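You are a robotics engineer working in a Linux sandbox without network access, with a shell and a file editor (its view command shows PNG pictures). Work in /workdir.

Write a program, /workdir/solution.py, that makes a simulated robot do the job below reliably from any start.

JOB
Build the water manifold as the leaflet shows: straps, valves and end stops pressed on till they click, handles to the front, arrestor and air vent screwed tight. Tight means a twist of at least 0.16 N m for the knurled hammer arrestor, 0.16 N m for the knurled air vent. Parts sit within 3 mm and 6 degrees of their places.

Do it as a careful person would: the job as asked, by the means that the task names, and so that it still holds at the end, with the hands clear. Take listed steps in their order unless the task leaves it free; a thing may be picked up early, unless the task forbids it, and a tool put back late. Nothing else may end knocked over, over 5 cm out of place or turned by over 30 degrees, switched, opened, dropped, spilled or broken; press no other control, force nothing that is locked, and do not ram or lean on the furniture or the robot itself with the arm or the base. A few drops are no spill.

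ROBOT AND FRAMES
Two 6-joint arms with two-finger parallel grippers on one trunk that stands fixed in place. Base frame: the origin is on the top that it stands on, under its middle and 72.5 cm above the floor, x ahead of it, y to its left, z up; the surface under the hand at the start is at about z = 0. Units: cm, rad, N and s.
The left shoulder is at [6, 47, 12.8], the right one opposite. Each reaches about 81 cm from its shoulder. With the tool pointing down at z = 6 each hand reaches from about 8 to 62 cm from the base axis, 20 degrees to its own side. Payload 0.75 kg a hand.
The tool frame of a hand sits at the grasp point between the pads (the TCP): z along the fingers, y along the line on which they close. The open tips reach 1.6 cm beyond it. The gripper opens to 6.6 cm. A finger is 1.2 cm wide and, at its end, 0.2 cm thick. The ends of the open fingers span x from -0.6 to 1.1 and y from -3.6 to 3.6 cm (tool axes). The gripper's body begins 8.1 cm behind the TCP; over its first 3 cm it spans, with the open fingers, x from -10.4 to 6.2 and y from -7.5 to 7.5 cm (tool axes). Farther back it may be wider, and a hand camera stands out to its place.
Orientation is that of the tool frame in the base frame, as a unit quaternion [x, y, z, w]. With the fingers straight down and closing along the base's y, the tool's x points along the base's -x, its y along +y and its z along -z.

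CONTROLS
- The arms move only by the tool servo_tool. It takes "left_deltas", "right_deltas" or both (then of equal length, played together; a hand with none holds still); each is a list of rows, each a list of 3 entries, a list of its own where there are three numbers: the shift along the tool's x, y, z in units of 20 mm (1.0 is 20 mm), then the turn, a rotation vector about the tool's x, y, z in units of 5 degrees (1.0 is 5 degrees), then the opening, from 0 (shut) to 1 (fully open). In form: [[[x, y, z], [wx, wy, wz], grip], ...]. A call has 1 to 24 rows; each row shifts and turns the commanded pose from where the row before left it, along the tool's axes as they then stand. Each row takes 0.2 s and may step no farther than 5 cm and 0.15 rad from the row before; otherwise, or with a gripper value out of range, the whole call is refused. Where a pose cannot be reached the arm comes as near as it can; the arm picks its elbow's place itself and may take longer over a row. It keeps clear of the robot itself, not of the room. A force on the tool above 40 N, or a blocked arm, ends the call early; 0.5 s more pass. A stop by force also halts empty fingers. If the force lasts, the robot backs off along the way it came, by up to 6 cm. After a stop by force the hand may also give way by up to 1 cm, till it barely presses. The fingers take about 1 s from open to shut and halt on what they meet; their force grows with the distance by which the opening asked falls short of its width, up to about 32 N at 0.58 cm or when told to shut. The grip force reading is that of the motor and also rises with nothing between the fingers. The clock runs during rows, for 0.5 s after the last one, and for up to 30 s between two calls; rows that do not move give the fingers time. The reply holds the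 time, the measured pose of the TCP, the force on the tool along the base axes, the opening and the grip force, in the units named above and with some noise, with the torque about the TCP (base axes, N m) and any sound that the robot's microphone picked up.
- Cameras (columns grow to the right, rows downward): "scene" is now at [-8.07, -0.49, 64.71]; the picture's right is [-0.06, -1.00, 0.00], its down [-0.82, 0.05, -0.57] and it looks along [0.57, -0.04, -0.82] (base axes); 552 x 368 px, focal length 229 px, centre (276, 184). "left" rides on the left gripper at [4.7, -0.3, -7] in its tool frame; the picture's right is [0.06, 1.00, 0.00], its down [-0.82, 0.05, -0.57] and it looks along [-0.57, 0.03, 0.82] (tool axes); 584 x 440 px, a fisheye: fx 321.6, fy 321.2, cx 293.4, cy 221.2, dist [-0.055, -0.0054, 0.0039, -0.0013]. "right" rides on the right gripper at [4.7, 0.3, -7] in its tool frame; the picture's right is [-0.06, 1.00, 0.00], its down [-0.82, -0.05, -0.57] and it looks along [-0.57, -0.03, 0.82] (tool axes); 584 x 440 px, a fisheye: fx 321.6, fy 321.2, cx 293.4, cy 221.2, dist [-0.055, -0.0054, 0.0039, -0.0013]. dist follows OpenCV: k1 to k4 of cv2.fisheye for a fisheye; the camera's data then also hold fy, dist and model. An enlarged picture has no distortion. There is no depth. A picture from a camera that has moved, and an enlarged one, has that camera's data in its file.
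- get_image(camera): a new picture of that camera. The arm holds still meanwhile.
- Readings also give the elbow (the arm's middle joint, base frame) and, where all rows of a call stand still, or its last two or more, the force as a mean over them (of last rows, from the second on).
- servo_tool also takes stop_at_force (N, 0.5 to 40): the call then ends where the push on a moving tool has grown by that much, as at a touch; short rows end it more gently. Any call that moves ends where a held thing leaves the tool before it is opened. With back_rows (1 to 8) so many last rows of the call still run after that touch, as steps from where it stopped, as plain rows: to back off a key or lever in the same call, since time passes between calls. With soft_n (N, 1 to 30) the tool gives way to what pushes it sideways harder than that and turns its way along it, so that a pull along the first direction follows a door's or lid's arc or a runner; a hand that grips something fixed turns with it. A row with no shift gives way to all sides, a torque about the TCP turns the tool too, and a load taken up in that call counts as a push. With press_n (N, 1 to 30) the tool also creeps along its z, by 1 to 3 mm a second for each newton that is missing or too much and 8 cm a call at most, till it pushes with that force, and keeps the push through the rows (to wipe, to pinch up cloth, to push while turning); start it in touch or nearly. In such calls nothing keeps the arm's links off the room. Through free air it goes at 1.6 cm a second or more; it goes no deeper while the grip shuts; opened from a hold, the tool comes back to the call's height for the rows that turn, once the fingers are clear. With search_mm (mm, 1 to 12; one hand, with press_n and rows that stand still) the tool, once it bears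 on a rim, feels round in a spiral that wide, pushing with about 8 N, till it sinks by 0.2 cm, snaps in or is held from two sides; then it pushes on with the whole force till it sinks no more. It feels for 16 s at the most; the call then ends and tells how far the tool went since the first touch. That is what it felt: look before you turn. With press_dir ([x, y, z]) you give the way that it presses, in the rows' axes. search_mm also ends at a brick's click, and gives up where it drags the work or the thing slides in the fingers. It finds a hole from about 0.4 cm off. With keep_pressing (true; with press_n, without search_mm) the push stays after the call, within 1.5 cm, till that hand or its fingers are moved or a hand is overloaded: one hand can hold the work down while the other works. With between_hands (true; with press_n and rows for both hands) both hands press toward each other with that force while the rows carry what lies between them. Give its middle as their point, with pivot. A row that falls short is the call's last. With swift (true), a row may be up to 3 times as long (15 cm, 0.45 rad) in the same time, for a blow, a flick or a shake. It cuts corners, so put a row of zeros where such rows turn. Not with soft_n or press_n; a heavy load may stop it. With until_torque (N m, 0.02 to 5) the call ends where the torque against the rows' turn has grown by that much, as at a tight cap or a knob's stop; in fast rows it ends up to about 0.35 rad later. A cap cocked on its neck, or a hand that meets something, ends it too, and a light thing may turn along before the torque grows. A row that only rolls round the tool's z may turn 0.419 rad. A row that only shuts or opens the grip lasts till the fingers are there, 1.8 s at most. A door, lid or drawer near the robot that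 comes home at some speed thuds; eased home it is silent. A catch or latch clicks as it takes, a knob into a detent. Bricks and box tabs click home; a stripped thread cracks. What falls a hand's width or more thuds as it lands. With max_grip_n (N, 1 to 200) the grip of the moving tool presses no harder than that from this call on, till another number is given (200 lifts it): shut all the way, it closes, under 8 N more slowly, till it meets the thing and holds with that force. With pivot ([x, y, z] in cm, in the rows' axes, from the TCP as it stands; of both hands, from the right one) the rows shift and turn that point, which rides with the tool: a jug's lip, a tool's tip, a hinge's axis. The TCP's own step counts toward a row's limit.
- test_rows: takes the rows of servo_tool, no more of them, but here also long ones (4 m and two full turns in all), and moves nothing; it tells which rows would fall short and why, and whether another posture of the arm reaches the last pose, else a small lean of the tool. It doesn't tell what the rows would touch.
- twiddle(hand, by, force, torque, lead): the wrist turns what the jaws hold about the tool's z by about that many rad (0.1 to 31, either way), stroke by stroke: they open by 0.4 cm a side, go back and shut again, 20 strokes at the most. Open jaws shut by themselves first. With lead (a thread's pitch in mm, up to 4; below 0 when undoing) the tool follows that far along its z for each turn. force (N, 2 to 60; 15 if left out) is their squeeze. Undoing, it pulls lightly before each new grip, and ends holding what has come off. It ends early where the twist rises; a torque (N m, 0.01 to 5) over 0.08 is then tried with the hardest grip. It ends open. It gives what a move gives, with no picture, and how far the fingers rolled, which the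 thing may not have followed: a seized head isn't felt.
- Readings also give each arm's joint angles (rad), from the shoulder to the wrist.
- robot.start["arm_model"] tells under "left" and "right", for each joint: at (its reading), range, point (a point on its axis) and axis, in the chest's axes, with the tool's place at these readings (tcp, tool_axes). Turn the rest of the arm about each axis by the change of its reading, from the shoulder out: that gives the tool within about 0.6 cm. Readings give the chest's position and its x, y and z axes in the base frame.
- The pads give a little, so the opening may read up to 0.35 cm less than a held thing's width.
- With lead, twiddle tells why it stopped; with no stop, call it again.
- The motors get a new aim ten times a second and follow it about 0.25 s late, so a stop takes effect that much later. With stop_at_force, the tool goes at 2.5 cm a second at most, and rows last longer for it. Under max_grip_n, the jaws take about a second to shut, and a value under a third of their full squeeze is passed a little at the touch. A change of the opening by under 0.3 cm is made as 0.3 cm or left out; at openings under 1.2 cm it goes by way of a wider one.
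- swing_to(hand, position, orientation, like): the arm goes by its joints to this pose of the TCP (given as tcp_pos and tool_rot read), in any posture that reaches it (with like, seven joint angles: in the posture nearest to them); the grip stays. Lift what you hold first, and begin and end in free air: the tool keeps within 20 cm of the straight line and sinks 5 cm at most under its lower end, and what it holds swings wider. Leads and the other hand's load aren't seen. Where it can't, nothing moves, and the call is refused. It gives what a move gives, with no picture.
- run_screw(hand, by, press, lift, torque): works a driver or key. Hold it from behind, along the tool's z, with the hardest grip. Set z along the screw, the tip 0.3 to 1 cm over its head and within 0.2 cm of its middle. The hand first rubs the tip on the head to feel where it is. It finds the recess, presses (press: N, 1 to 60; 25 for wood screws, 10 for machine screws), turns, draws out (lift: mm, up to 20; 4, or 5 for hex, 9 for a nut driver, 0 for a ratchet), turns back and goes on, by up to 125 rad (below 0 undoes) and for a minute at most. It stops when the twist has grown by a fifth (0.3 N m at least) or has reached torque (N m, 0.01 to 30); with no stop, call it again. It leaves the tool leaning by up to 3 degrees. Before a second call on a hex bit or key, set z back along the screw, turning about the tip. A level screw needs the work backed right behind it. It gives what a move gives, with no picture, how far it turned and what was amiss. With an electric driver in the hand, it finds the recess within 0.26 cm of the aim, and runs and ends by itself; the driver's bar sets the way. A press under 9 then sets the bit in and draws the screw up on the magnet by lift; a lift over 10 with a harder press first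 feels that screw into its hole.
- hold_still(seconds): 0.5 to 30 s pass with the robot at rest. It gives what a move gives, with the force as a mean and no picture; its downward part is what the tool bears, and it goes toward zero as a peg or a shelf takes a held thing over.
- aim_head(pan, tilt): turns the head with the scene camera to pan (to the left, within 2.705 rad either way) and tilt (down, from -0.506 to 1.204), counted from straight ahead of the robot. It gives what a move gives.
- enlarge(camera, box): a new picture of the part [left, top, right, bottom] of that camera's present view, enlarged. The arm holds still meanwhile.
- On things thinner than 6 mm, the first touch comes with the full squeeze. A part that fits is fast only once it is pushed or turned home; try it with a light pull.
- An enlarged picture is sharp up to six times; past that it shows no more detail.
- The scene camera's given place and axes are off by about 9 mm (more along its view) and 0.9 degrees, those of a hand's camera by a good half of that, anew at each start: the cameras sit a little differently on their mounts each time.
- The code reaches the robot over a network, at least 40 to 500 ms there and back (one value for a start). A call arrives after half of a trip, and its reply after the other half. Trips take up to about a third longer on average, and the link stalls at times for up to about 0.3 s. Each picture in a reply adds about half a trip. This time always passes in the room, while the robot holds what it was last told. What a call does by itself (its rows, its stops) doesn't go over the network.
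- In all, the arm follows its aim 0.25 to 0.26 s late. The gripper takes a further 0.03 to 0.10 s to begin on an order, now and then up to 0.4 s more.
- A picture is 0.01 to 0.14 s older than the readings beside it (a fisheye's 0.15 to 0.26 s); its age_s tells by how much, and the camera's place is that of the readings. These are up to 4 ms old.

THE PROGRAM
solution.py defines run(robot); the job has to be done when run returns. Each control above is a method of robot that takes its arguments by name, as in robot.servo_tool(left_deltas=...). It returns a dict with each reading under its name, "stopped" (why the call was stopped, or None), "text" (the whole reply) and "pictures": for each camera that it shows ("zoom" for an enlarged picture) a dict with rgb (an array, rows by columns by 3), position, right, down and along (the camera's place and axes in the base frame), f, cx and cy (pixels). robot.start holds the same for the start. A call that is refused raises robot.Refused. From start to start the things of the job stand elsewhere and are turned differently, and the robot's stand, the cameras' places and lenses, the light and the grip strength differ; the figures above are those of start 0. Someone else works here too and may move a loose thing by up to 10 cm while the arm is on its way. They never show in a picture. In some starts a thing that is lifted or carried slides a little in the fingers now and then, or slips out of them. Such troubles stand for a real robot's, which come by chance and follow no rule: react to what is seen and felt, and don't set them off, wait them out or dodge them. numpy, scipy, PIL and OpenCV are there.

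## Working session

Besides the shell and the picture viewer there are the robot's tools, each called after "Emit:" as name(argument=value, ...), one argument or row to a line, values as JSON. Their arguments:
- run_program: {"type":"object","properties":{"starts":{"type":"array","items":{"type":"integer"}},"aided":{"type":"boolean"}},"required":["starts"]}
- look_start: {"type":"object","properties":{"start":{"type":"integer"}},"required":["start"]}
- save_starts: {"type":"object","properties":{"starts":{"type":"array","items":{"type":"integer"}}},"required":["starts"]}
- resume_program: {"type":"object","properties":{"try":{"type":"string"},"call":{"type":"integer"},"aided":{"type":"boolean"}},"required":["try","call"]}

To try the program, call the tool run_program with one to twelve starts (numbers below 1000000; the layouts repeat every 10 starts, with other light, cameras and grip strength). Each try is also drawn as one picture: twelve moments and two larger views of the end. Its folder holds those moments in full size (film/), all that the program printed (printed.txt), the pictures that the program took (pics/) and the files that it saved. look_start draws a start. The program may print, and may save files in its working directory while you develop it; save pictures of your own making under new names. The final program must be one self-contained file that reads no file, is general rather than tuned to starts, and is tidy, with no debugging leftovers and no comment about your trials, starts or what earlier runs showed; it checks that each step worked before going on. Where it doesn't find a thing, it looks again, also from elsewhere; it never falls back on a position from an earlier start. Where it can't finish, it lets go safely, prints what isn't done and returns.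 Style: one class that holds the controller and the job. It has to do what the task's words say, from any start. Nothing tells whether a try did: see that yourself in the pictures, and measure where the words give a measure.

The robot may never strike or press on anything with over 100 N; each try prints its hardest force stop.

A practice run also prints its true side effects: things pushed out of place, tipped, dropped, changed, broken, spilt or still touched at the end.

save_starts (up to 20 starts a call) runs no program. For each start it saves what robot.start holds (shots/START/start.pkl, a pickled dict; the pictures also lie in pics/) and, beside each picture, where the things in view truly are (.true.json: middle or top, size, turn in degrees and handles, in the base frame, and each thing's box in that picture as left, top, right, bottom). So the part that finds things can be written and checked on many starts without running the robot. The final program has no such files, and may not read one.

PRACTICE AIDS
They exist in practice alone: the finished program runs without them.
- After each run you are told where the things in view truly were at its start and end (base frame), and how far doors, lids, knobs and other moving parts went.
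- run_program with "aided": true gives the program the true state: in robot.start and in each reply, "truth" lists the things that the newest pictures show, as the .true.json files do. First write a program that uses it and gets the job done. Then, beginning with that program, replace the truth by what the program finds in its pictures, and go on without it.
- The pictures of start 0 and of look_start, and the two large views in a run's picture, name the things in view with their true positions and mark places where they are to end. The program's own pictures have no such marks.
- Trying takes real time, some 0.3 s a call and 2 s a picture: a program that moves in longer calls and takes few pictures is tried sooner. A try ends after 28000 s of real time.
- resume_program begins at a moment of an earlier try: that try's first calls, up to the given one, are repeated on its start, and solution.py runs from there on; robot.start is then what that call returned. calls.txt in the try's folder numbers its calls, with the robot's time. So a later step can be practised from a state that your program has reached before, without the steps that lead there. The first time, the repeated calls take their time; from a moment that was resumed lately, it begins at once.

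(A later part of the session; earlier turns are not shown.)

```bash
cd /workdir; cat src/80_job.py | head -420
```

```text
    # ------------------------------------------------------------ planning

    def grasps(self, part, starts, without=(), **limits):
        """Yields the ways in which a hand can take a part from some poses, in the order of the grasp's price."""
        how, around = Record(**{**vars(handling_of(part)), **limits}), self.obstacles(part, *without)
        options = sorted((0.12 * k + 0.3 * n + 0.8 * (depth > 0.5) + 1.5 * (hold[1] < how.holds[0][1]) + 1.5 * (gap < 1),
                          tilt, hold, depth, gap) for k, tilt in enumerate(how.tilts) for n, hold in enumerate(how.holds)
                         for depth in how.depths for gap in (1.8, 0.9))
        for (price, tilt, (point, width, count), depth, gap), start in itertools.product(options, starts):
            yaws = np.arange(count) * 2 * math.pi / count
            if abs(start[2, 2]) < 0.5 and count > 2:
                yaws = heading(-start[2]) + np.radians([0, 180, 10, -10, 190, 170])
            for grasp in (grasp_pose(point, yaw, tilt * DEG, depth) for yaw in yaws):
                room = clearance(hand_shape(grasp, width + 0.8), part.solid.skin, -np.inf)
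                handle_hidden = 'valve' in part.name and grasp[1, 0] > 0
                for arm in self.arms if room > 0.15 else ():
                    cost = price + max(0.4 - room, 0) + 0.8 * handle_hidden
                    cost += awkwardness(arm.chain, start @ grasp, width + gap - 0.4, around, 3.5)
                    if cost < np.inf:
                        yield Record(price=price, cost=cost, arm=arm, part=part, start=start, grasp=grasp,
                                     point=point, width=width, gap=gap)

    def any_grasps(self, part, without=()):
        """The same for a part that only has to be carried."""
        how = handling_of(part)
        return self.grasps(part, self.ways_up(part), without, tilts=ANY_TILT, depths=(0.3, 1), holds=how.holds + how.spare)

    def plan(self, part, grasps, goals, entry, bound=np.inf):
        """The best of the grasps, with the best of the goals to take the part to; None if there is no such move."""
        best, around, known = None, self.obstacles(part), {}
        for move in itertools.takewhile(lambda move: move.price < bound, grasps):
            for goal in goals if move.cost < bound else ():
                tool = goal @ move.grasp
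                key = (move.arm, *np.round(tool[:3].ravel(), 2))
                if key not in known:
                    known[key] = awkwardness(move.arm.chain, tool, move.width + 0.8, around, entry + 2)
                if move.cost + known[key] < bound:
                    bound = move.cost + known[key]
                    best = Record(**{**vars(move), 'cost': bound}, goal=goal)
        return best

    def plan_fitting(self, part, starts, place, bound=np.inf):
        how = handling_of(part)
        return self.plan(part, self.grasps(part, starts), spun(part.solid, place, how.turns), how.entry, bound)

    def ways_up(self, part):
        """The poses that a part may be taken to have: a lying pipe can go in with either end."""
        at = located(part)
        if handling_of(part).both_ends and abs(at[2, 2]) < 0.5:
            return [at, at @ end_for_end(part.solid)]
        return [at]

    def free_spots(self, part, ample=5):
        """Poses in which a part could stand on the table with room around it, the nearest first."""
        others = cKDTree(self.obstacles(part)[:, :2])
        facing, here = turned(Z, heading(located(self.board)[:3, 0])), middle_of(part)
        spots = []
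        for x, y in itertools.product(range(14, 55, 3), range(-36, 37, 3)):
            at = pose((x, y, 0)) @ facing
            room = others.query(apply(at, part.solid.skin[::5])[:, :2])[0].min()
            if room > 2:
                spots.append((np.linalg.norm(at[:3, 3] - here) - 6 * min(room, ample), at))
        chosen = []
        for _, at in sorted(spots, key=lambda spot: spot[0]):
            if all(np.linalg.norm(at[:3, 3] - other[:3, 3]) > 8 for other in chosen):
                chosen.append(at)
        return chosen

    def plan_detour(self, part, place=None, shun=None):
        """A move that stands a part on a free spot of the table: one from which it can go on to a place,
        or one far from a part to shun."""
        grasps = list(self.any_grasps(part))
        spots = [at for at in self.free_spots(part) if not shun or np.linalg.norm(at[:3, 3] - middle_of(shun)) > 16]
        for spot in spots[:12] if grasps else ():
            goals = spun(part.solid, spot, 24 if handling_of(part).slim else 2)
            while move := self.plan(part, grasps, goals, 1):
                if place is None or self.plan_fitting(part, [move.goal], place):
                    return move
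                goals = [at for at in goals if at[:3, 0] @ move.goal[:3, 0] < 0.5 and handling_of(part).turns < 3]
        return None

    def plan_clearing(self, part):
        """A move that takes away a loose neighbour which keeps the hands from a part."""
        near = sorted((other for other in self.loose() if other is not part),
                      key=lambda other: np.linalg.norm(middle_of(other) - middle_of(part)))
        for count in range(1, 7):
            if any(self.any_grasps(part, near[:count])):
                return next(filter(None, (self.plan_detour(other, shun=part) for other in near[:count][::-1])), None)
        return None

    def plan_laying(self, part, tilts, rests, after=UPRIGHT):
        """A move that lays a part down, in one of some resting poses, where a hand can stand it up
        (or stand it up as turned by `after`)."""
        grasps = list(self.grasps(part, [located(part)], tilts=tilts, depths=(0.6, 1)))
        for spot in self.free_spots(part, 9)[:8] if grasps else ():
            goals = [goal for rest in rests for goal in spun(part.solid, pose(spot[:3, 3]) @ rest, 12)
                     if any(move.cost < move.price + 0.9
                            for move in self.grasps(part, [goal @ after], tilts=(55, -50), depths=(1,)))]
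            if move := self.plan(part, grasps, goals, 1):
                return move
        return None

    def plan_shunt(self, part):
        """A move that takes a lying part to where it can be stood up."""
        at = located(part)
        if at[2, 2] > 0.5:
            return None
        return self.plan_laying(part, (90, 75, -75, 60, -60), [pose(-middle_of(part) * (1, 1, 0)) @ at])

    def plan_stroke(self, part):
        """A long run of grasps through which a hand can turn a part clockwise, as upright as it can."""
        how, around = handling_of(part), self.obstacles(part)
        point, width, _ = how.holds[0]
        for tilt in how.tilts:
            grasps, runs = [grasp_pose(point, -k * TWIST_STEP, tilt * DEG, 0) for k in range(45)], []
            for arm in self.arms:
                def possible(grasp):
                    tool = located(part) @ grasp
                    return (awkwardness(arm.chain, tool, width + 1, around, 0) < np.inf and
                            abs(inverse(arm.chain, tool)[5]) < 2.8)

                runs += [(list(run), arm) for fine, run in itertools.groupby(grasps, possible) if fine]
            run, arm = max(runs, key=lambda item: len(item[0]), default=([], None))
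            if len(run) > 7:
                return Record(arm=arm, part=part, grasp=run[0], run=run[:-2], width=width, gap=1.4)
        raise Setback(f'there is no room to turn the {part.name}')

    def best_turn(self, arm, places, lift):
        """Of some places for its load, the one that a hand reaches best; or None."""
        around = self.obstacles(arm.load)
        for margin in (0.15, -0.07):
            costs = [awkwardness(arm.chain, at @ inv(arm.load.local), arm.width + 0.8, around, lift, margin)
                     for at in places]
            if min(costs) < np.inf:
                return places[np.argmin(costs)]
        return None

    # ------------------------------------------------------------ handling

    def grasp(self, move):
        """Brings the hand to a part and shuts it on it."""
        arm, part = move.arm, move.part
        needed = [other for other in (part.parent, part) if other and not rides_on(other, self.board)] or [self.board]
        arm.grip, arm.span = min(move.width + move.gap, OPEN), move.width
        self.travel(arm, located(part) @ move.grasp @ pose(-Z * 5))
        self.look(arm, *needed)
        if self.sight_handle(arm, part):
            self.travel(arm, located(part) @ move.grasp @ pose(-Z * 5))
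        self.glide(arm, located(part) @ move.grasp)
        self.look(arm, *needed)
        self.shut_on(arm, part, move.grasp)

    def shut_on(self, arm, part, grasp):
        self.settle(arm, located(part) @ grasp, 0.12)
        self.set_grip(arm, 0)
        if not -0.5 < arm.width - arm.span < 0.25:
            if not any(seat.fast and seat.part is part for seat in self.seats):
                self.refute(part)
            raise Setback(f'the grip missed the {part.name}')

    def pick(self, move):
        arm, part = move.arm, move.part
        if not np.allclose(move.start, located(part), atol=0.5):
            attach(self.belief, part, None, move.start, ON_TABLE * 0.3)
        self.grasp(move)
        tool, arm.origin = located(arm), located(part)
        held = inv(tool) @ located(part)
        centred = pose(-Y * apply(held, move.point)[1]) @ held
        attach(self.belief, part, arm, tool @ centred, (0.1, 0.05, 0.1, 0.012, 0.02, 0.02), tool)
        arm.load = part
        self.vacate(part)
        self.glide(arm, lifted(tool, 4))
        self.check_load(arm)
        self.look(arm)

    def check_load(self, arm):
        if arm.load and arm.width < arm.span - 0.7:
            name = arm.load.name
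            self.refute(arm.load)
            raise Setback(f'the {name} has left the fingers')

    def lower(self, arm, place, entry, *needed):
        """Brings the load straight over a place, which may ride on a part, and down to its entry."""
        part = arm.load

        def tool_at(height):
            return lifted(place(), height) @ inv(part.local)

        self.travel(arm, tool_at(entry + 3))
        self.check_load(arm)
        self.look(arm, *needed)
        self.glide(arm, tool_at(entry + 0.7))
        self.look(arm, *needed)
        foot = part.solid.bounds[::2] * (1, 1, 0)
        self.settle(arm, tool_at(entry + 0.45), 0.14 if 'bar' in part.name else 0.09, apply(part.local, foot))
        for height in np.arange(entry + 0.1, 0.2 if 'bar' in part.name else entry - 0.1, -0.3):
            self.follow(arm, [inverse(arm.chain, tool_at(height))])

    def height_over(self, arm, place):
        return (located(arm) @ arm.load.local)[2, 3] - place[2, 3]

    def release(self, arm):
        self.anchor(arm)
        self.set_grip(arm, max(arm.width, arm.span) + 1)

    def let_go(self, arm):
        self.release(arm)
        self.glide(arm, located(arm) @ pose(-Z * 5))

    def put_down(self, arm, *wished):
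        """Sets the load on the table: where wished, or else on a free spot, or else where it was taken from."""
        part = arm.load
        spots = (spun(part.solid, spot, 24 if handling_of(part).slim else 2) for spot in self.free_spots(part))
        options = (self.best_turn(arm, places, 3) for places in itertools.chain([wished] * len(wished), spots))
        place = next((at for at in options if at is not None), wished[0] if wished else arm.origin)
        self.lower(arm, lambda: place, 0.3)
        self.press(arm, 3, [arm.command] * 6)
        self.check_load(arm)
        attach(self.belief, part, None, pose((located(part) - place)[:3, 3] * (1, 1, 0)) @ place, ON_TABLE * 0.3)
        arm.load = None
        self.let_go(arm)
        self.look(arm, part)

    def carry(self, move, what):
        if move is None:
            raise Setback(f'no hand can get at the {what}')
        self.pick(move)
        self.put_down(move.arm, move.goal)

    # ------------------------------------------------------------ fitting the parts

    def loose(self):
        seated = [seat.part for seat in self.seats]
        return [part for part in self.parts if part not in seated and part.name.split()[-1] in HANDLING]

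    def fetch(self, seat):
        """Takes a part for a seat into a hand. One that cannot go straight there is first set down elsewhere."""
        for _ in range(5):
            parts, move = [part for part in self.loose() if part.name == seat.name], None
            if not parts:
                raise Setback(f'no {seat.name} is to be seen')
            for part in parts:
                bound = move.cost if move else np.inf
                move = self.plan_fitting(part, self.ways_up(part), place_of(seat), bound) or move
            if move:
                self.pick(move)
                return move.arm
            detours = itertools.chain((self.plan_detour(part, place_of(seat)) for part in parts),
                                      map(self.plan_shunt, parts), map(self.plan_clearing, parts))
            self.carry(next(filter(None, detours), None), seat.name)
        raise Setback(f'no hand can take the {seat.name} to its place')

    def turn_over(self, part):
        """A valve looks the same either way up but clicks only one way. Lays it down, to be stood on its other end."""
        swap, (rest, _) = end_for_end(part.solid), KINDS[part.name].rests[1]
        if part.parent:
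            self.carry(self.plan_detour(part), part.name)
        if located(part)[2, 2] > 0.5:
            self.carry(self.plan_laying(part, (55, -50, 70, -45, 45), [rest, rest @ swap], swap), part.name)
        attach(self.belief, part, None, located(part) @ swap, ON_TABLE * 0.3)
        part.misses = 0

    def engage(self, arm, seat):
        """Sets the load onto its seat with a light push."""
        part, how, base = arm.load, handling_of(seat), seat.base.part
        for attempt in range(3):
            place = self.best_turn(arm, spun(part.solid, place_of(seat), how.turns), how.entry + 2)
            if place is None:
                break
            local = inv(located(base)) @ place
            self.lower(arm, lambda: located(base) @ local, how.entry, self.board)
            self.clicked = False
            self.press(arm, min(how.forces[0], 10), [arm.command] * 8, **({'search_mm': 4} if attempt else {}))
            self.check_load(arm)
            if self.height_over(arm, place_of(seat)) < (0.3 if 'bar' in part.name else how.entry - 0.35):
                seat.part, seat.at, arm.load = part, local, None
                attach(self.belief, part, base, lifted(place_of(seat), 0.55 * how.screwed), (0.03,) * 3 + (0.003,) * 3)
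                return
            self.anchor(arm)
            self.glide(arm, lifted(located(arm), 3))
        self.put_down(arm)
        raise Setback(f'the {part.name} did not go on')

    def press_home(self, arm, seat):
        """Presses a part down, harder and harder until it clicks."""
        how = handling_of(seat)
        self.anchor(arm)
        for force in how.forces:
            if not self.clicked:
                self.push(arm, force)
        seat.fast = self.clicked and how.clicks
        seat.part.misses = 0 if seat.fast else seat.part.misses + ('valve' in seat.name)

    def screw_home(self, seat):
        """Runs a part down its thread stroke by stroke, following it with a light push, and tightens it.
        Returns the arm."""
        part, move = seat.part, self.plan_stroke(seat.part)
        arm = move.arm
        self.grasp(move)
        for _ in range(int(32 / TWIST_STEP / len(move.run)) + 1):
            way = [inverse(arm.chain, located(part) @ grasp) for grasp in move.run]
            commands = self.steering(arm, way[:1] + way)[0]
            self.send(arm, commands[:2])
            stopped = self.press(arm, 4, commands[2:], until_torque=0.2)
            if np.linalg.norm((inv(located(part)) @ located(arm))[:2, 3]) > 0.6:
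                raise Setback(f'the fingers have slid off the {part.name}')
            steps = np.linalg.norm(way - true_angles(arm, arm.q), axis=1).argmin()
            part.local = lifted(part.local, -np.clip((part.local - seat.at)[2, 3], 0, 0.029 * TWIST_STEP * steps))
            seat.fast = (stopped or arm.twist > 0.2) and self.tighten(arm)
            if seat.fast:
                break
            self.release(arm)
            self.follow(arm, way[steps::-1])
            loosen(self.belief, part, (0.02, 0.02, 0.1, 0, 0, 0))
            self.look(arm, self.board)
            self.shut_on(arm, part, move.grasp)
        return arm

    def tighten(self, arm):
        """Turns on in small steps until the wrist bears the full twist; its own friction adds about 0.08 N m."""
        for _ in range(10):
            if arm.q[5] > 2.9 or self.send(arm, [arm.command @ turned(self.downward(arm), 0.07)] * 3):
                break
            if arm.twist > TIGHT + 0.08:
                return True
        return arm.twist > TIGHT

    def misfit(self, seat):
        """How far any corner of a part is from where it belongs."""
        corners = seat.part.solid.bounds
        return np.linalg.norm(apply(located(seat.part), corners) - apply(place_of(seat), corners), axis=1).max()

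    def take_again(self, seat):
        """Grips a part that sits on its seat and turns it the way that it should stand. Returns the arm."""
        part = seat.part
        move = self.plan(part, self.grasps(part, [located(part)]), [place_of(seat)], 0)
        if move is None:
            raise Setback(f'no hand can get at the {seat.name}')
        self.grasp(move)
        self.clicked = seat.fast
        upright = lifted(place_of(seat), (located(part) - place_of(seat))[2, 3])
        self.settle(move.arm, upright @ move.grasp, 0.06, apply(inv(move.grasp), part.solid.bounds))
        part.local = inv(located(part.parent)) @ upright
        return move.arm

    def fill(self, seat):
        """Fits a part into a seat, or takes it up where an earlier attempt ended, and checks it."""
        for part in [part for part in self.parts if part.misses > 1]:
            self.turn_over(part)
        arm = None
        if seat.part is None:
            arm = next((arm for arm in self.arms if arm.load), None) or self.fetch(seat)
            self.engage(arm, seat)
        if handling_of(seat).screwed:
            if arm:
                self.let_go(arm)
            arm = self.screw_home(seat)
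        else:
            arm = arm or self.take_again(seat)
            self.press_home(arm, seat)
        self.let_go(arm)
        self.check_seat(arm, seat)
        seat.done = True

    def check_seat(self, arm, seat):
        part, how = seat.part, handling_of(seat)
        size = np.ptp(part.solid.bounds, axis=0).max()
        loosen(self.belief, part, (0.06, 0.06, 0.3, 0.1 / size, 0.3 / size, 0.07 * ('valve' in part.name)), located(part))
        self.look(arm, self.board)
        if part.seen > 12 and part.fit < 0.35 and not seat.fast:
            self.refute(part)
            raise Setback(f'the {seat.name} has not stayed in its place')
        if not seat.fast and (how.clicks or how.screwed or self.misfit(seat) > 0.28):
            if 'bar' in seat.name:
                self.vacate(part)
                loosen(self.belief, part, (0.3, 0.3, 0.4, 0.05, 0.03, 0.02), located(part))
            raise Setback(f'the {seat.name} is not home')
        self.sight_handle(arm, part)
        if 'valve' in seat.name and abs(offset(part.local, seat.at)[5]) > 3 * DEG and seat.turnings < 2:
            seat.turnings += 1
            raise Setback(f'the handle of the {seat.name} is not to the front')

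    def recover(self, seat, anew):
        """Takes the hands out of the way and has a new look at everything. To begin anew, the load is set down."""
        for arm in self.arms:
            if not arm.parked:
                with contextlib.suppress(Setback):
                    self.check_load(arm)
                if arm.load or arm.grip:
                    self.anchor(arm)
                else:
                    self.release(arm)
                self.park(arm)
        self.survey()
        for arm in self.arms:
            if arm.load and (anew or arm.load.name != seat.name or arm.load.misses):
                self.put_down(arm)
        self.confirm()
        for name in dict.fromkeys(['board', seat.name]):
            self.hunt(name)

    def attempt(self, seat):
        """Tries a step once; after a setback, only when all has been looked at anew."""
        seat.tries += 1
        try:
            if seat.tries > 1 or self.stale:
                self.recover(seat, seat.tries > 2)
            if seat is self.next_seat():
                if not self.board:
                    raise Setback('the board is not to be seen')
                self.fill(seat)
        except Setback as setback:
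            print(f'{seat.name}: {setback}')

    def prepare(self):
        for arm in self.arms:
            self.anchor(arm)
            self.park(arm)
        self.call('aim_head', pan=0, tilt=1.05)
```

```bash
cd /workdir; sed -n 420,460p src/80_job.py; cat src/70_sense.py
```

```text
        self.call('aim_head', pan=0, tilt=1.05)
        self.survey()
        for arm in self.arms:
            self.calibrate(arm)
        self.confirm()
        for name in self.missing():
            if name != 'leaflet':
                self.hunt(name)

    def wind_up(self):
        for arm in self.arms:
            try:
                self.anchor(arm)
                if arm.load:
                    self.put_down(arm)
                elif not arm.grip:
                    self.set_grip(arm, arm.width + 1)
                self.park(arm)
            except Setback as setback:
                print(f'{arm.side} hand: {setback}')

    def build(self):
        try:
            self.prepare()
        except Setback as setback:
            print(f'looking around: {setback}')
        while (seat := self.next_seat()) and seat.tries < 10:
            self.attempt(seat)
        self.wind_up()
        undone = [seat.name for seat in self.seats if not seat.done]
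        print('Not done: ' + ', '.join(undone) if undone else 'The manifold is built.')


def run(robot):
    ManifoldBuilder(robot).build()

    # ------------------------------------------------------------ looking

    def picture(self, camera, box=None):
        if box is None:
            return self.call('get_image', camera=camera)['pictures'][camera]
        return self.call('enlarge', camera=camera, box=[int(v) for v in box])['pictures']['zoom']

    def hand_view(self, arm):
        return balanced(make_view(self.picture(arm.side, WIDE), located(arm.camera)), arm.camera)

    def panorama(self):
        """A sharp view of the whole work area from the head."""
        whole = self.picture('scene')
        self.head.local = camera_pose(whole)
        corners = project(make_view(whole, self.head.local), [(-6, 40, 0), (-6, -40, 0), (58, 45, 10), (58, -45, 10)])
        low, high = np.maximum(corners.min(0), 0), np.minimum(corners.max(0), whole['rgb'].shape[1::-1])
        spans = [((a, (a + b) / 2 + 2), ((a + b) / 2 - 2, b)) for a, b in zip(low, high)]
        tiles = [self.picture('scene', (xs[0], ys[0], xs[1], ys[1])) for xs, ys in itertools.product(*spans)]
        return balanced(make_view(mosaic(whole, tiles), located(self.scene)), self.scene)

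    def hiding(self, camera):
        """The parts of the robot that may stand in a camera's way."""
        return self.fixtures + [item for arm in self.arms if arm.camera is not camera
                                for item in arm_shape(arm.chain, true_angles(arm, arm.q), arm.width)]

    def shown(self, camera):
        return self.parts + (camera.parent.fingers if camera.parent.chain else [])

    def canvas(self, view, camera, without=()):
        things = [(body.solid, located(body)) for body in self.shown(camera) if body not in without]
        return make_canvas(view, self.hiding(camera) + things)

    def match(self, view, camera, rough=(), guess=0):
        """Brings the belief into line with a view; notes for each part how much shows and how well it matched."""
        shown = self.shown(camera)
        wanted = [body for body in shown if body.name != 'leaflet' or camera is self.scene]
        counts, shares = register(self.belief, view, camera, shown, self.hiding(camera), wanted, rough, guess)
        for body, count, share in zip(shown, counts, shares):
            body.seen, body.fit = count, share
            if camera is not self.scene and count > 12 and share > 0.4:
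                body.confirmed = True
        view.pose = located(camera)

    def family(self, part):
        return [other for other in self.parts if rides_on(other, part)]

    def agreement(self, part=None):
        """How well a part with all that it bears, or else all parts, matched the last view; 1 if too little showed."""
        family = self.family(part) if part else self.parts
        seen = sum(other.seen for other in family)
        return sum(other.seen * other.fit for other in family) / seen if seen > 12 else 1.0

    def orient(self, view, arm):
        """Matches a view of a hand's camera that may be far from where it is read, from several first guesses."""
        before, best = memo(self.belief), (-1, None)
        guesses = np.zeros((12, len(self.belief.cov)))
        guesses[1:, arm.slot] = np.random.default_rng(0).multivariate_normal(0 * ARM_DOUBT, before[0][arm.slot, arm.slot], 11)
        for guess in guesses:
            recall(self.belief, before)
            self.match(view, arm.camera, [arm.fingers, self.parts], guess)
            best = max(best, (self.agreement() % 1, memo(self.belief)), key=lambda item: item[0])
            if best[0] > 0.56:
                break
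        recall(self.belief, best[1])

    def unsettle(self, part, shift):
        """Allows for a part having slid by about so much, in the fingers or on what it stands on."""
        if part.parent in self.arms:
            loosen(self.belief, part, (shift, 0.02, shift, 0.005, shift / 4, 0.01), located(part.parent))
        else:
            size = np.ptp(part.solid.bounds, axis=0).max()
            loosen(self.belief, part, (shift, shift, 0.01, 0.002, 0.002, 2 * shift / size))

    def match_widely(self, view, camera, needed):
        """Matches a view; needed parts that fit it badly are also sought farther off."""
        before = memo(self.belief)
        self.match(view, camera)
        for part in needed:
            score, after = self.agreement(part), memo(self.belief)
            if score < 0.9:
                recall(self.belief, before)
                self.unsettle(part, 0.8)
                self.match(view, camera, [self.family(part)])
                if not score + 0.08 < self.agreement(part) < 1:
                    recall(self.belief, after)

    def look(self, arm, *needed):
        """Matches a new picture of a hand's camera. It is a setback if the needed parts are not found in it,
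        or the load on its way to them."""
        view = self.hand_view(arm)
        needed = [part for part in (arm.load, *needed) if part]
        for part in needed:
            self.unsettle(part, 0.15 if part is arm.load else 0.04)
        before = memo(self.belief)
        self.match_widely(view, arm.camera, needed)
        for part in needed if needed != [arm.load] else ():
            least = 0.3 if part is arm.load else 0.42
            if part is self.board:
                least *= min(sum(other.seen for other in self.family(part)) / 150, 1)
            if self.agreement(part) < least:
                recall(self.belief, before)
                if part not in (arm.load, self.board):
                    self.refute(part)
                    self.seek(view, arm.camera)
                raise Setback(f'the {part.name} is not where it was thought to be')
        self.stale |= any(part.seen > 25 and part.fit < 0.2 for part in self.loose())

    def sight_handle(self, arm, part):
        """Has a look from above at a standing valve if it is not clear which way its handle points.
        Returns whether the hand has moved for that."""
        at, doubt = located(part), math.sqrt(self.belief.cov[part.slot, part.slot][5, 5])
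        if 'valve' in part.name and at[2, 2] > 0.5 and doubt > 1.3 * DEG:
            tool = self.viewpoint(arm, middle_of(part), heading(at[:3, 1]), 22)
            if tool is not None:
                self.travel(arm, tool)
                self.look(arm, self.board if rides_on(part, self.board) else part)
                return True
        return False

    # ------------------------------------------------------------ finding the parts

    @property
    def board(self):
        return self.seats[0].part

    def next_seat(self):
        return next((seat for seat in self.seats if not seat.done), None)

    def missing(self):
        stock = Counter([seat.name for seat in self.seats] + ['rack', 'leaflet'])
        return list((stock - Counter(part.name for part in self.parts)).elements())

    def add_part(self, name, at, parent, doubt):
        part = add_body(self.belief, np.zeros(6), name=name, solid=KINDS[name].solid, local=at, seen=0, fit=0,
                        confirmed=False, misses=0)
        attach(self.belief, part, parent, at, doubt)
        self.parts.append(part)
        return part

    def vacate(self, part):
        for seat in self.seats:
            if seat.part is part:
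                seat.part, seat.fast, seat.done = None, False, False

    def forget(self, part):
        for other in self.family(part):
            self.parts.remove(other)
            self.vacate(other)
        for arm in self.arms:
            if arm.load is part:
                arm.load = None

    def refute(self, part):
        self.refuted.append(middle_of(part))
        self.forget(part)

    def seek(self, view, camera):
        """Searches a view for the parts that are missing, the large ones first."""
        def possible(points, level):
            if level:
                return (np.abs(apply(inv(located(self.board)), points)[..., :2]) < (18, 8.5)).all(-1)
            x, (far, wide) = points[..., 0], (100, 30) if 'leaflet' in names else (66, 52)
            allowed = (x > -12) & (x < far) & (np.abs(points[..., 1]) < wide)
            return allowed * np.where((x > self.edges[0]) & (x < self.edges[1]), 1, 0.4)

        for group in (['board'], ['blue bar', 'red bar', 'rack'], ['leaflet'], HANDLING):
            names = [name for name in self.missing() if name in group or name.split()[-1] in group]
            if not names:
                continue
            canvas, known = self.canvas(view, camera), list(self.parts)
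            standing = [(part.solid, located(part)) for part in known if part.name not in ('board', 'leaflet')]
            for name, at in search(canvas, names, possible, (0, 1.8) if self.refuted and self.board else (0,), standing):
                middle = apply(at, KINDS[name].solid.bounds.mean(0))
                if camera is self.scene and any(np.linalg.norm(middle - spot) < 1.2 for spot in self.refuted):
                    continue
                part = self.add_part(name, at, None, ON_TABLE * (0.5 if group is HANDLING else 1.5))
                if name == 'board':
                    self.seats[0].part, self.seats[0].done = part, True
                if name == 'rack':
                    self.fill_rack(canvas, part)
            self.match(view, camera)
        self.seek_on_seat(view, camera)

    def seek_on_seat(self, view, camera):
        """Tells whether a missing part has landed on the seat that it was meant for."""
        seat = self.next_seat()
        if seat and seat.base and seat.base.part and not seat.part and seat.name in self.missing():
            canvas, shape = self.canvas(view, camera), KINDS[seat.name].solid
            tried = [lifted(at, height) for at in spun(shape, place_of(seat), 12 if 'valve' in seat.name else 1)
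                     for height in (0.2, 1)]
            at, sure = appraise(canvas, shape, max(tried, key=lambda at: gain_of(canvas, shape, at)))
            if sure > SURE and gain_of(canvas, shape, at) > 1.5:
                seat.part = self.add_part(seat.name, at, seat.base.part, (0.1, 0.1, 0.4, 0.02, 0.02, 0.1))
                self.match(view, camera)

    def fill_rack(self, canvas, rack):
        """Tells which pipe stands in which hole."""
        options = [(gain_of(canvas, KINDS[name].solid, located(rack) @ hole), name, k)
                   for name in ('blue pipe', 'red pipe') for k, hole in enumerate(HOLES)]
        taken = set()
        for gain, name, k in sorted(options, reverse=True):
            if gain > 0 and k not in taken and name in self.missing():
                self.add_part(name, located(rack) @ HOLES[k], rack, (0.05, 0.05, 0.02, 0.01, 0.01, 0))
                taken.add(k)

    def refind_board(self, view):
        """Finds the board, with all that is on it, near where it stood."""
        board, family = self.board, self.family(self.board)
        world = compose([(part.solid, inv(located(board)) @ located(part)) for part in family])
        whole = kind(make_solid(world.blocks, world.cones, world.material[:-1]), WOOD,
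                     (turned(Z, heading(located(board)[:3, 0]) - 45 * DEG), 90))
        canvas = self.canvas(view, self.scene, family)
        at = proposals(canvas, whole, project(canvas, middle_of(board)).astype(int), 0)
        if at:
            attach(self.belief, board, None, at[0], ON_TABLE)
            self.match(view, self.scene)

    def drop_absent(self, least):
        """Gives up the loose parts that matched the last view badly."""
        fast = [seat.part for seat in self.seats if seat.done] + [arm.load for arm in self.arms]
        for part in list(self.parts):
            if part in self.parts and part not in fast and self.agreement(part) < least:
                self.forget(part)

    def survey(self):
        """Checks with the head's camera that all is where it is thought to be, and searches for what is not."""
        view = self.panorama()
        if self.parts:
            self.match_widely(view, self.scene, [self.board] if self.board else [])
        else:
            self.edges = table_top(view)
        if self.board and self.agreement(self.board) < 0.35:
            self.refind_board(view)
        self.drop_absent(0.33)
        self.seek(view, self.scene)
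        self.stale = False

    def inspect(self, arm, tool):
        """Looks over the table from a pose of a hand, for parts that have gone and for those that are missing."""
        self.travel(arm, tool)
        view = self.hand_view(arm)
        self.orient(view, arm)
        if self.agreement() > 0.45:
            self.drop_absent(0.3)
            self.seek(view, arm.camera)

    def viewpoint(self, arm, target, bearing, distance=33):
        """A tool pose from which a hand's camera looks down at a point, as nearly as it can from that bearing."""
        points = self.obstacles()
        for turn, slant in itertools.product((0, 45, -45, 90, -90, 135, -135, 180), (15, 30)):
            camera = pose(target) @ turned(Z, bearing + turn * DEG) @ turned(Y, -slant * DEG) @ pose(Z * distance)
            tool = camera @ pose(rot=np.c_[Y, X, -Z]) @ inv(arm.camera.local)
            q = inverse(arm.chain, tool)
            if ease(arm.chain, q) > 0.1 and room_at(arm.chain, q, OPEN, points) > 1.9:
                return tool
        return None

    def inspect_spot(self, spot, bearing):
        """Has the nearer hand look down at a spot, if it can."""
        arm = self.arms[int(spot[1] < 0)]
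        tool = None if arm.load else self.viewpoint(arm, spot, bearing)
        if tool is not None:
            arm.grip = OPEN
            self.inspect(arm, tool)

    def confirm(self):
        """Looks from nearby at the loose parts that only the head's camera has seen."""
        for part in self.loose():
            if part in self.parts and not part.confirmed:
                self.inspect_spot(middle_of(part), 0)
                if part in self.parts and not part.confirmed and not any(self.any_grasps(part, self.loose())):
                    self.refute(part)

    def hunt(self, name):
        """Looks for a missing part with the hands' cameras, all over the table and from two sides."""
        last = self.refuted[-1] if self.refuted else np.array([10, 0, 0])
        spots = [np.array([x, y, 0.0]) for x in (10, 28, 46) for y in (-32, -11, 11, 32)]
        spots.sort(key=lambda spot: np.linalg.norm(spot - last))
        for bearing, spot in itertools.product((0, math.pi), [last * (1, 1, 0)] + spots):
            if name in self.missing():
                self.inspect_spot(spot, bearing)

    def calibrate(self, arm):
        """Lets a hand's camera see the table from two places, which shows how the arm's readings are off."""
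        side = math.copysign(1, arm.chain.shoulder[1])
        arm.grip = OPEN
        self.inspect(arm, pose((22, side * 14, 23)) @ turned(Z, -side * 50 * DEG) @ DOWN)
        arm.grip = 3.6
        self.inspect(arm, pose((24, side * 26, 18)) @ turned(Z, -side * 20 * DEG) @ turned(Y, -20 * DEG) @ DOWN)
```

```bash
cd /workdir; cat src/60_control.py; cat src/20_parts.py
```

```text
# ---------------------------------------------------------------- the controller and the job

ON_TABLE = np.array([1, 1, 0.02, 0.004, 0.004, 0.15])
WIDE = (100, 0, 484, 330)  # the part of a hand camera's picture that is enlarged
TIGHT = 0.3  # N m, well over what is asked
TWIST_STEP = 0.28  # rad a row in screwing
STIFFNESS = np.array([90, 240, 270, 70, 70, 70]) * 100  # N cm a radian by which each joint lags


class Setback(Exception):
    """A step did not go as planned and has to be taken anew."""


class ManifoldBuilder:
    def __init__(self, robot):
        self.robot = robot
        self.belief = Record(cov=np.zeros((0, 0)), bodies=[])
        self.parts, self.seats, self.refuted = [], leaflet_seats(), []
        self.clicked, self.stale, self.edges = False, False, None
        self.arms = [self.new_arm(side, robot.start) for side in ('left', 'right')]
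        self.fixtures = [(MAST, pose())] + [(PEDESTAL, pose(arm.chain.shoulder * (1, 1, 0))) for arm in self.arms]
        self.head = add_body(self.belief, np.zeros(6), local=pose())
        self.scene = add_body(self.belief, [0.5, 0.5, 0.9] + [0.012] * 3, name='scene', parent=self.head, local=pose(),
                              tint=None, gain=1)
        self.take_in(robot.start)

    def new_arm(self, side, start):
        chain = make_chain(start['arm_model'][side], np.array(start['chest position']))
        q = np.array(start[f'{side}_joint angles'])[JOINTS] * chain.sign
        arm = add_body(self.belief, ARM_DOUBT, side=side, nominal=chain, chain=chain, q=q,
                       error=np.zeros(len(ARM_DOUBT)), play=np.zeros((2, 6)), grip=OPEN, command=None, parked=False,
                       load=None, span=0, origin=None)
        mount = inv(forward(chain, q)[0]) @ camera_pose(start['pictures'][side])
        arm.camera = add_body(self.belief, [0.35] * 3 + [0.006] * 3, name=side, parent=arm, local=mount,
                              tint=None, gain=1)
        arm.fingers = [add_body(self.belief, [], name='finger', parent=arm, local=pose(), solid=shape)
                       for shape in FINGERS.values()]
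        return arm

    # ------------------------------------------------------------ moving

    def call(self, control, **arguments):
        try:
            reply = getattr(self.robot, control)(**arguments)
        except self.robot.Refused as refusal:
            raise Setback(f'{control} was refused: {refusal}') from refusal
        if 't' in reply:
            self.take_in(reply)
        self.listen(str(reply.get('heard')))
        return reply

    def listen(self, heard):
        """A part snaps when it gets home and pops when it comes loose again; that one is next to the working hand."""
        if 'pop' in heard and (fast := [seat for seat in self.seats if seat.fast and handling_of(seat).clicks]):
            hands = np.array([located(arm)[:3, 3] for arm in self.arms])
            seat = min(fast, key=lambda seat: np.linalg.norm(hands - middle_of(seat.part), axis=1).min())
            seat.fast = seat.done = self.clicked = False
        self.clicked |= any(sound in heard.split('pop')[-1] for sound in ('snap', 'click'))

    def take_in(self, reading):
        for arm in self.arms:
            q = np.array(reading[f'{arm.side}_joint angles'])[JOINTS] * arm.nominal.sign
            rates = jacobian(arm.nominal, q)[:3]
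            finer = reading[f'{arm.side}_tcp_pos'] - forward(arm.nominal, q)[0][:3, 3]
            arm_moved(self.belief, arm, q + rates.T @ np.linalg.solve(rates @ rates.T + 100 * np.eye(3), finer))
            arm.width = reading[f'{arm.side}_width']
            arm.twist = -forward(arm.nominal, q)[0][:3, 2] @ reading[f'{arm.side}_ft_torque']
            for finger, side in zip(arm.fingers, FINGERS):
                finger.local = pose(Y * side * arm.width / 2)

    def lead(self, arm, q, direction):
        """How far the command must lead each joint, against weight and friction, to move it in a direction."""
        load = leverage(arm.chain, q) * (0, 1, 1, 0, 0, 0)
        friction = np.maximum(0.005 + np.abs(load) * (0, 0.006, 0.003, 0, 0, 0) + arm.play[1], 0.002)
        return arm.play[0] - 0.011 * load + direction * friction

    def anchor(self, arm):
        """Commands the hand to stay where it is, which ends a push and makes the commanded pose known again."""
        here, home = arm.q + self.lead(arm, arm.q, 0), inverse(arm.nominal, parking(arm.nominal))
        for share in (0, 0.004, 0.015, 0.04, 0.1):
            aim = here + share * (home - here)
            arm.command = forward(arm.nominal, aim)[0]
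            with contextlib.suppress(Setback):
                self.call('swing_to', hand=arm.side, position=arm.command[:3, 3].tolist(),
                          orientation=Rotation.from_matrix(arm.command[:3, :3]).as_quat().tolist(),
                          like=np.insert(aim * arm.chain.sign, 2, 0).tolist())
                return
        raise Setback(f'the {arm.side} arm is stuck')

    def send(self, arm, commands, **options):
        """Plays commanded poses as rows. Returns whether they were stopped."""
        rows = []
        for command in commands:
            step = offset(inv(arm.command) @ command, pose())
            most = 0.4 if np.abs(step[:5]).max() < 1e-9 else 0.145
            count = int(max(np.linalg.norm(step[:3]) / 4.5, np.linalg.norm(step[3:]) / most)) + 1
            for k in range(count):
                shift = exp_rot(-step[3:] * k / count) @ step[:3] / count
                rows.append([(shift / 2).round(7).tolist(), (step[3:] / count / (5 * DEG)).round(7).tolist(),
                             arm.grip / OPEN])
            arm.command = command
        arm.parked = False
        for first in range(0, len(rows), 24):
            reply = self.call('servo_tool', **{f'{arm.side}_deltas': rows[first:first + 24]}, **options)
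            if reply['stopped'] or 'out of reach' in reply['text']:
                self.anchor(arm)
                return True
        return False

    def steering(self, arm, postures):
        """The commands that take the arm through true postures, allowing for the play of its joints.
        Also returns the readings to be expected at the end, and which way each joint goes last."""
        if any(q is None for q in postures):
            raise Setback('out of reach')
        at, commands = arm.q, []
        for q in postures:
            q = angles_as_read(arm, q)
            direction = np.sign(q - at) * (np.abs(q - at) > 0.0007)
            at = np.where(direction, q, at)
            commands.append(forward(arm.nominal, at + self.lead(arm, at, direction))[0])
        return commands, at, direction

    def follow(self, arm, postures):
        """Takes the arm through true postures in free air, and learns the play of its joints from how it ends."""
        commands, expected, direction = self.steering(arm, postures)
        if self.send(arm, commands + commands[-1:]):
            raise Setback('the arm was stopped on its way')
        missed = np.clip(expected - arm.q, -0.02, 0.02) * np.abs(direction)
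        arm.play += [0.65 * missed, 0.3 * missed * direction]

    def settle(self, arm, tool, within, points=(0, 0, 0)):
        """Corrects the arm until points that ride on the tool are where that pose would put them, above all sideways."""
        for attempt in range(9):
            error = (apply(located(arm), points) - apply(tool, points)) * (1, 1, 0.4)
            if np.linalg.norm(error, axis=-1).max() < (within * (1 + attempt / 8) if attempt < 7 else 0.35):
                return
            self.follow(arm, [inverse(arm.chain, tool)])
        raise Setback('the hand does not get to its place')

    def glide(self, arm, tool):
        """Moves the hand along a straight line, as far as it reaches."""
        start = located(arm)
        way = offset(tool, start)
        postures = [inverse(arm.chain, nudged(start, way * k)) for k in np.linspace(0, 1, 5)]
        postures = list(itertools.takewhile(lambda q: q is not None, postures))
        if len(postures) < 3:
            raise Setback('out of reach')
        self.follow(arm, paced(arm.chain, postures, 1.5))

    def obstacles(self, *without):
        things = [(part.solid, located(part)) for part in self.parts if part not in without]
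        return np.asfortranarray(np.concatenate([apply(at, shape.skin) for shape, at in things + self.fixtures]))

    def travel(self, arm, tool):
        """Takes the hand to a pose, as high over the things on the table as need be. The other one makes way."""
        for other in self.arms:
            if other is not arm and not other.parked and other.command is not None:
                self.park(other)
        self.swing(arm, tool)

    def swing(self, arm, tool):
        start, goal = true_angles(arm, arm.q), inverse(arm.chain, tool)
        if goal is None:
            raise Setback('out of reach')
        points, best = self.obstacles(arm.load), (-np.inf, None)
        width = arm.width if arm.load else max(arm.width, arm.grip)
        ends = [room_at(arm.chain, q, width, points, arm.load) for q in (start, goal)]
        for height in (0, 3, 6, 10, 15, 21):
            way = paced(arm.chain, [start, raised(arm.chain, start, height), raised(arm.chain, goal, height), goal], 1.5)
            steps = np.arange(len(way))
            needed = np.minimum(1.9, np.minimum(ends[0] + 0.25 * steps, ends[1] + 0.25 * steps[::-1]) - 0.3)
            spare = min(room_at(arm.chain, q, width, points, arm.load) - need for q, need in zip(way, needed))
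            best = max(best, (spare, way), key=lambda item: item[0])
            if spare >= 0:
                break
        self.follow(arm, paced(arm.chain, [start, *best[1]], 3.5))

    def park(self, arm):
        if not arm.parked:
            self.swing(arm, parking(arm.chain))
            arm.parked = True

    def set_grip(self, arm, width):
        arm.grip = min(width, OPEN)
        self.send(arm, [arm.command] * (3 if width else 4))

    def downward(self, arm):
        """Straight down, in the axes of a tool."""
        return located(arm)[:3, :3].T @ -Z

    def press(self, arm, force, commands, **options):
        """Plays commands while the hand creeps down till it bears on something. Returns whether they were stopped.
        The commanded pose is then unknown until the arm is anchored."""
        return self.send(arm, commands, press_n=force, press_dir=self.downward(arm).tolist(), **options)

    def push(self, arm, force):
        """Commands each joint so far ahead that together their springs push straight down, and not sideways."""
        bend = -force * jacobian(arm.chain, true_angles(arm, arm.q))[2] / STIFFNESS
        goal = arm.q + bend + self.lead(arm, arm.q, np.clip(bend / 0.01, -1, 1))
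        ramp = np.linspace(inverse(arm.nominal, arm.command, arm.q), goal, 6)[[1, 2, 3, 4, 5, 5, 5]]
        self.send(arm, forward(arm.nominal, ramp)[0])



# ---------------------------------------------------------------- the parts
# A part's frame lies in the middle of its foot; on the board, x runs to the right and y to the back.

PORT_PITCH, BAR_ROW, POST_X = 5.4, 4.2, 14.85
UPRIGHT = pose()
HOLES = [pose((x, y, 0.4)) for y in (-5, 0, 5) for x in (-2.5, 2.5)]


def board_solid():
    pieces = [block(WOOD, (-18, 18), (-8.48, 8.48), (0, 1.8)),
              block(BLUE, (-4.48, 4.48), (6.48, 8.15), (1.75, 1.81)),
              block(RED, (-4.48, 4.48), (-6.48, -8.15), (1.75, 1.81))]
    for side in (1, -1):
        xs, x = (side * 13.45, side * 16.6), side * POST_X
        pieces += [block(STEEL, xs, ys, (2.78, 4)) for ys in ((-6.6, -5.6), (-2.8, 2.8), (5.6, 6.6))]
        pieces += [block(STEEL, xs, (-6.6, 6.6), (1.8, 2.78)),
                   block(STEEL, (side * 16.1, side * 16.6), (-6.6, 6.6), (2.78, 4)),
                   block(STEEL, (x - 1.12, x + 1.12), (-1.12, 1.12), (4, 5.4)),
                   block(STEEL, (x - 0.52, x + 0.52), (-0.52, 0.52), (5.4, 6.7))]
    return solid(*pieces)


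def bar_solid(colour):
    stubs = [lathe(COPPER, [(2.5, 0.77), (4.62, 0.77), (4.72, 0.67)], X * PORT_PITCH * k) for k in (-2, -1, 0, 1)]
    return solid(block(colour, (-16, 16), (-1.28, 1.28), (0, 2.5)), *stubs,
                 lathe(BRASS, [(2.5, 0.77), (3.83, 0.77), (3.93, 0.67)], X * PORT_PITCH * 2))


def valve_solid(colour):
    return solid(lathe(WHITE, [(0, 1.27), (0.3, 1.27)]), lathe(BRASS, [(0.3, 1.34), (5.9, 1.34)]),
                 lathe(WHITE, [(5.9, 1.27), (6.2, 1.27)]), lathe(BORE, [(-0.005, 0.8), (6.205, 0.8)]),
                 lathe(BRASS, [(1.2, 0.49), (1.96, 0.49)], Z * 3.1, -Y),
                 block(colour, (-0.57, 0.57), (-1.96, -2.635), (1.55, 4.65)))


def pipe_solid(colour):
    return solid(lathe(colour, [(0, 0.77), (9, 0.77)]), lathe(BORE, [(-0.005, 0.575), (9.005, 0.575)]))


def lying(height, radius, slope=0.0, roll=0.0):
    """The pose of a round part that lies along x with its middle over the origin."""
    return pose(Z * radius) @ turned(Y, math.pi / 2 + slope) @ turned(Z, roll) @ pose(-Z * height / 2)


def end_for_end(shape):
    """The turn that swaps the ends of a valve or a pipe, which then looks the same."""
    return pose(Z * np.sum(shape.bounds[:2, 2])) @ turned(Y, math.pi)


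def kind(shape, colours, *rests):
    """rests: the ways in which it can rest on a table, each with the range of headings worth trying."""
    return Record(solid=shape, colours=np.atleast_1d(colours), rests=[(at, span * DEG) for at, span in rests])


KINDS = {
    'board': kind(board_solid(), WOOD, (UPRIGHT, 360)),
    'leaflet': kind(solid(block(PAPER, (-21, 21), (0, 0.3), (0.2, 25.9), ((-21, 21), (14.85, 15.15)))),
                    PAPER, (turned(Z, -105 * DEG), 30)),
    'rack': kind(solid(block(WOOD, (-4.7, 4.7), (-7.2, 7.2), (0, 2.97))), WOOD, (UPRIGHT, 180)),
    'strap': kind(solid(*[block(BLACK, (s * 0.55, s * 6.37), (-1.19, 1.19), (0, 1.37)) for s in (1, -1)],
                        *[block(BLACK, (-0.55, 0.55), (s * 0.55, s * 1.19), (0, 1.37)) for s in (1, -1)]),
                  BLACK, (UPRIGHT, 180)),
    'end stop': kind(solid(lathe(WHITE, [(0, 1.27), (0.3, 1.27)]),
                           lathe(BRASS, [(0.3, 1.33), (2.66, 1.33), (2.97, 1.03)])),
                     BRASS, (UPRIGHT, 0), (lying(2.97, 1.35), 360)),
    'vent': kind(solid(lathe(BRASS, [(0, 1.59), (1.93, 1.59)]),
                       lathe(STEEL, [(1.93, 1.59), (2.4, 1.78), (5.72, 1.78), (6.22, 1.375)]),
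                       lathe(RED, [(6.22, 0.485), (7.15, 0.485)])),
                 [BRASS, RED], (UPRIGHT, 0), (lying(7.15, 1.8), 360)),
    'arrestor': kind(solid(lathe(BRASS, [(0, 1.595), (1.77, 1.595)]),
                           lathe(COPPER, [(1.77, 1.33), (9.53, 1.33), (10.03, 1.2), (10.43, 0.85), (10.68, 0.28)])),
                     COPPER, (UPRIGHT, 0), (lying(10.7, 1.5, 2 * DEG), 360))}
for name, colour in (('blue', BLUE), ('red', RED)):
    KINDS[f'{name} bar'] = kind(bar_solid(colour), colour, (UPRIGHT, 360), *[
        (pose(Z * 1.28) @ turned(X, side * math.pi / 2) @ pose(-Z * 1.25), 360) for side in (1, -1)])
    KINDS[f'{name} valve'] = kind(valve_solid(colour), BRASS, (UPRIGHT, 360), (lying(6.2, 1.35, 0, 163 * DEG), 360))
    KINDS[f'{name} pipe'] = kind(pipe_solid(colour), colour, (lying(9, 0.8), 180), (UPRIGHT, 0))
```

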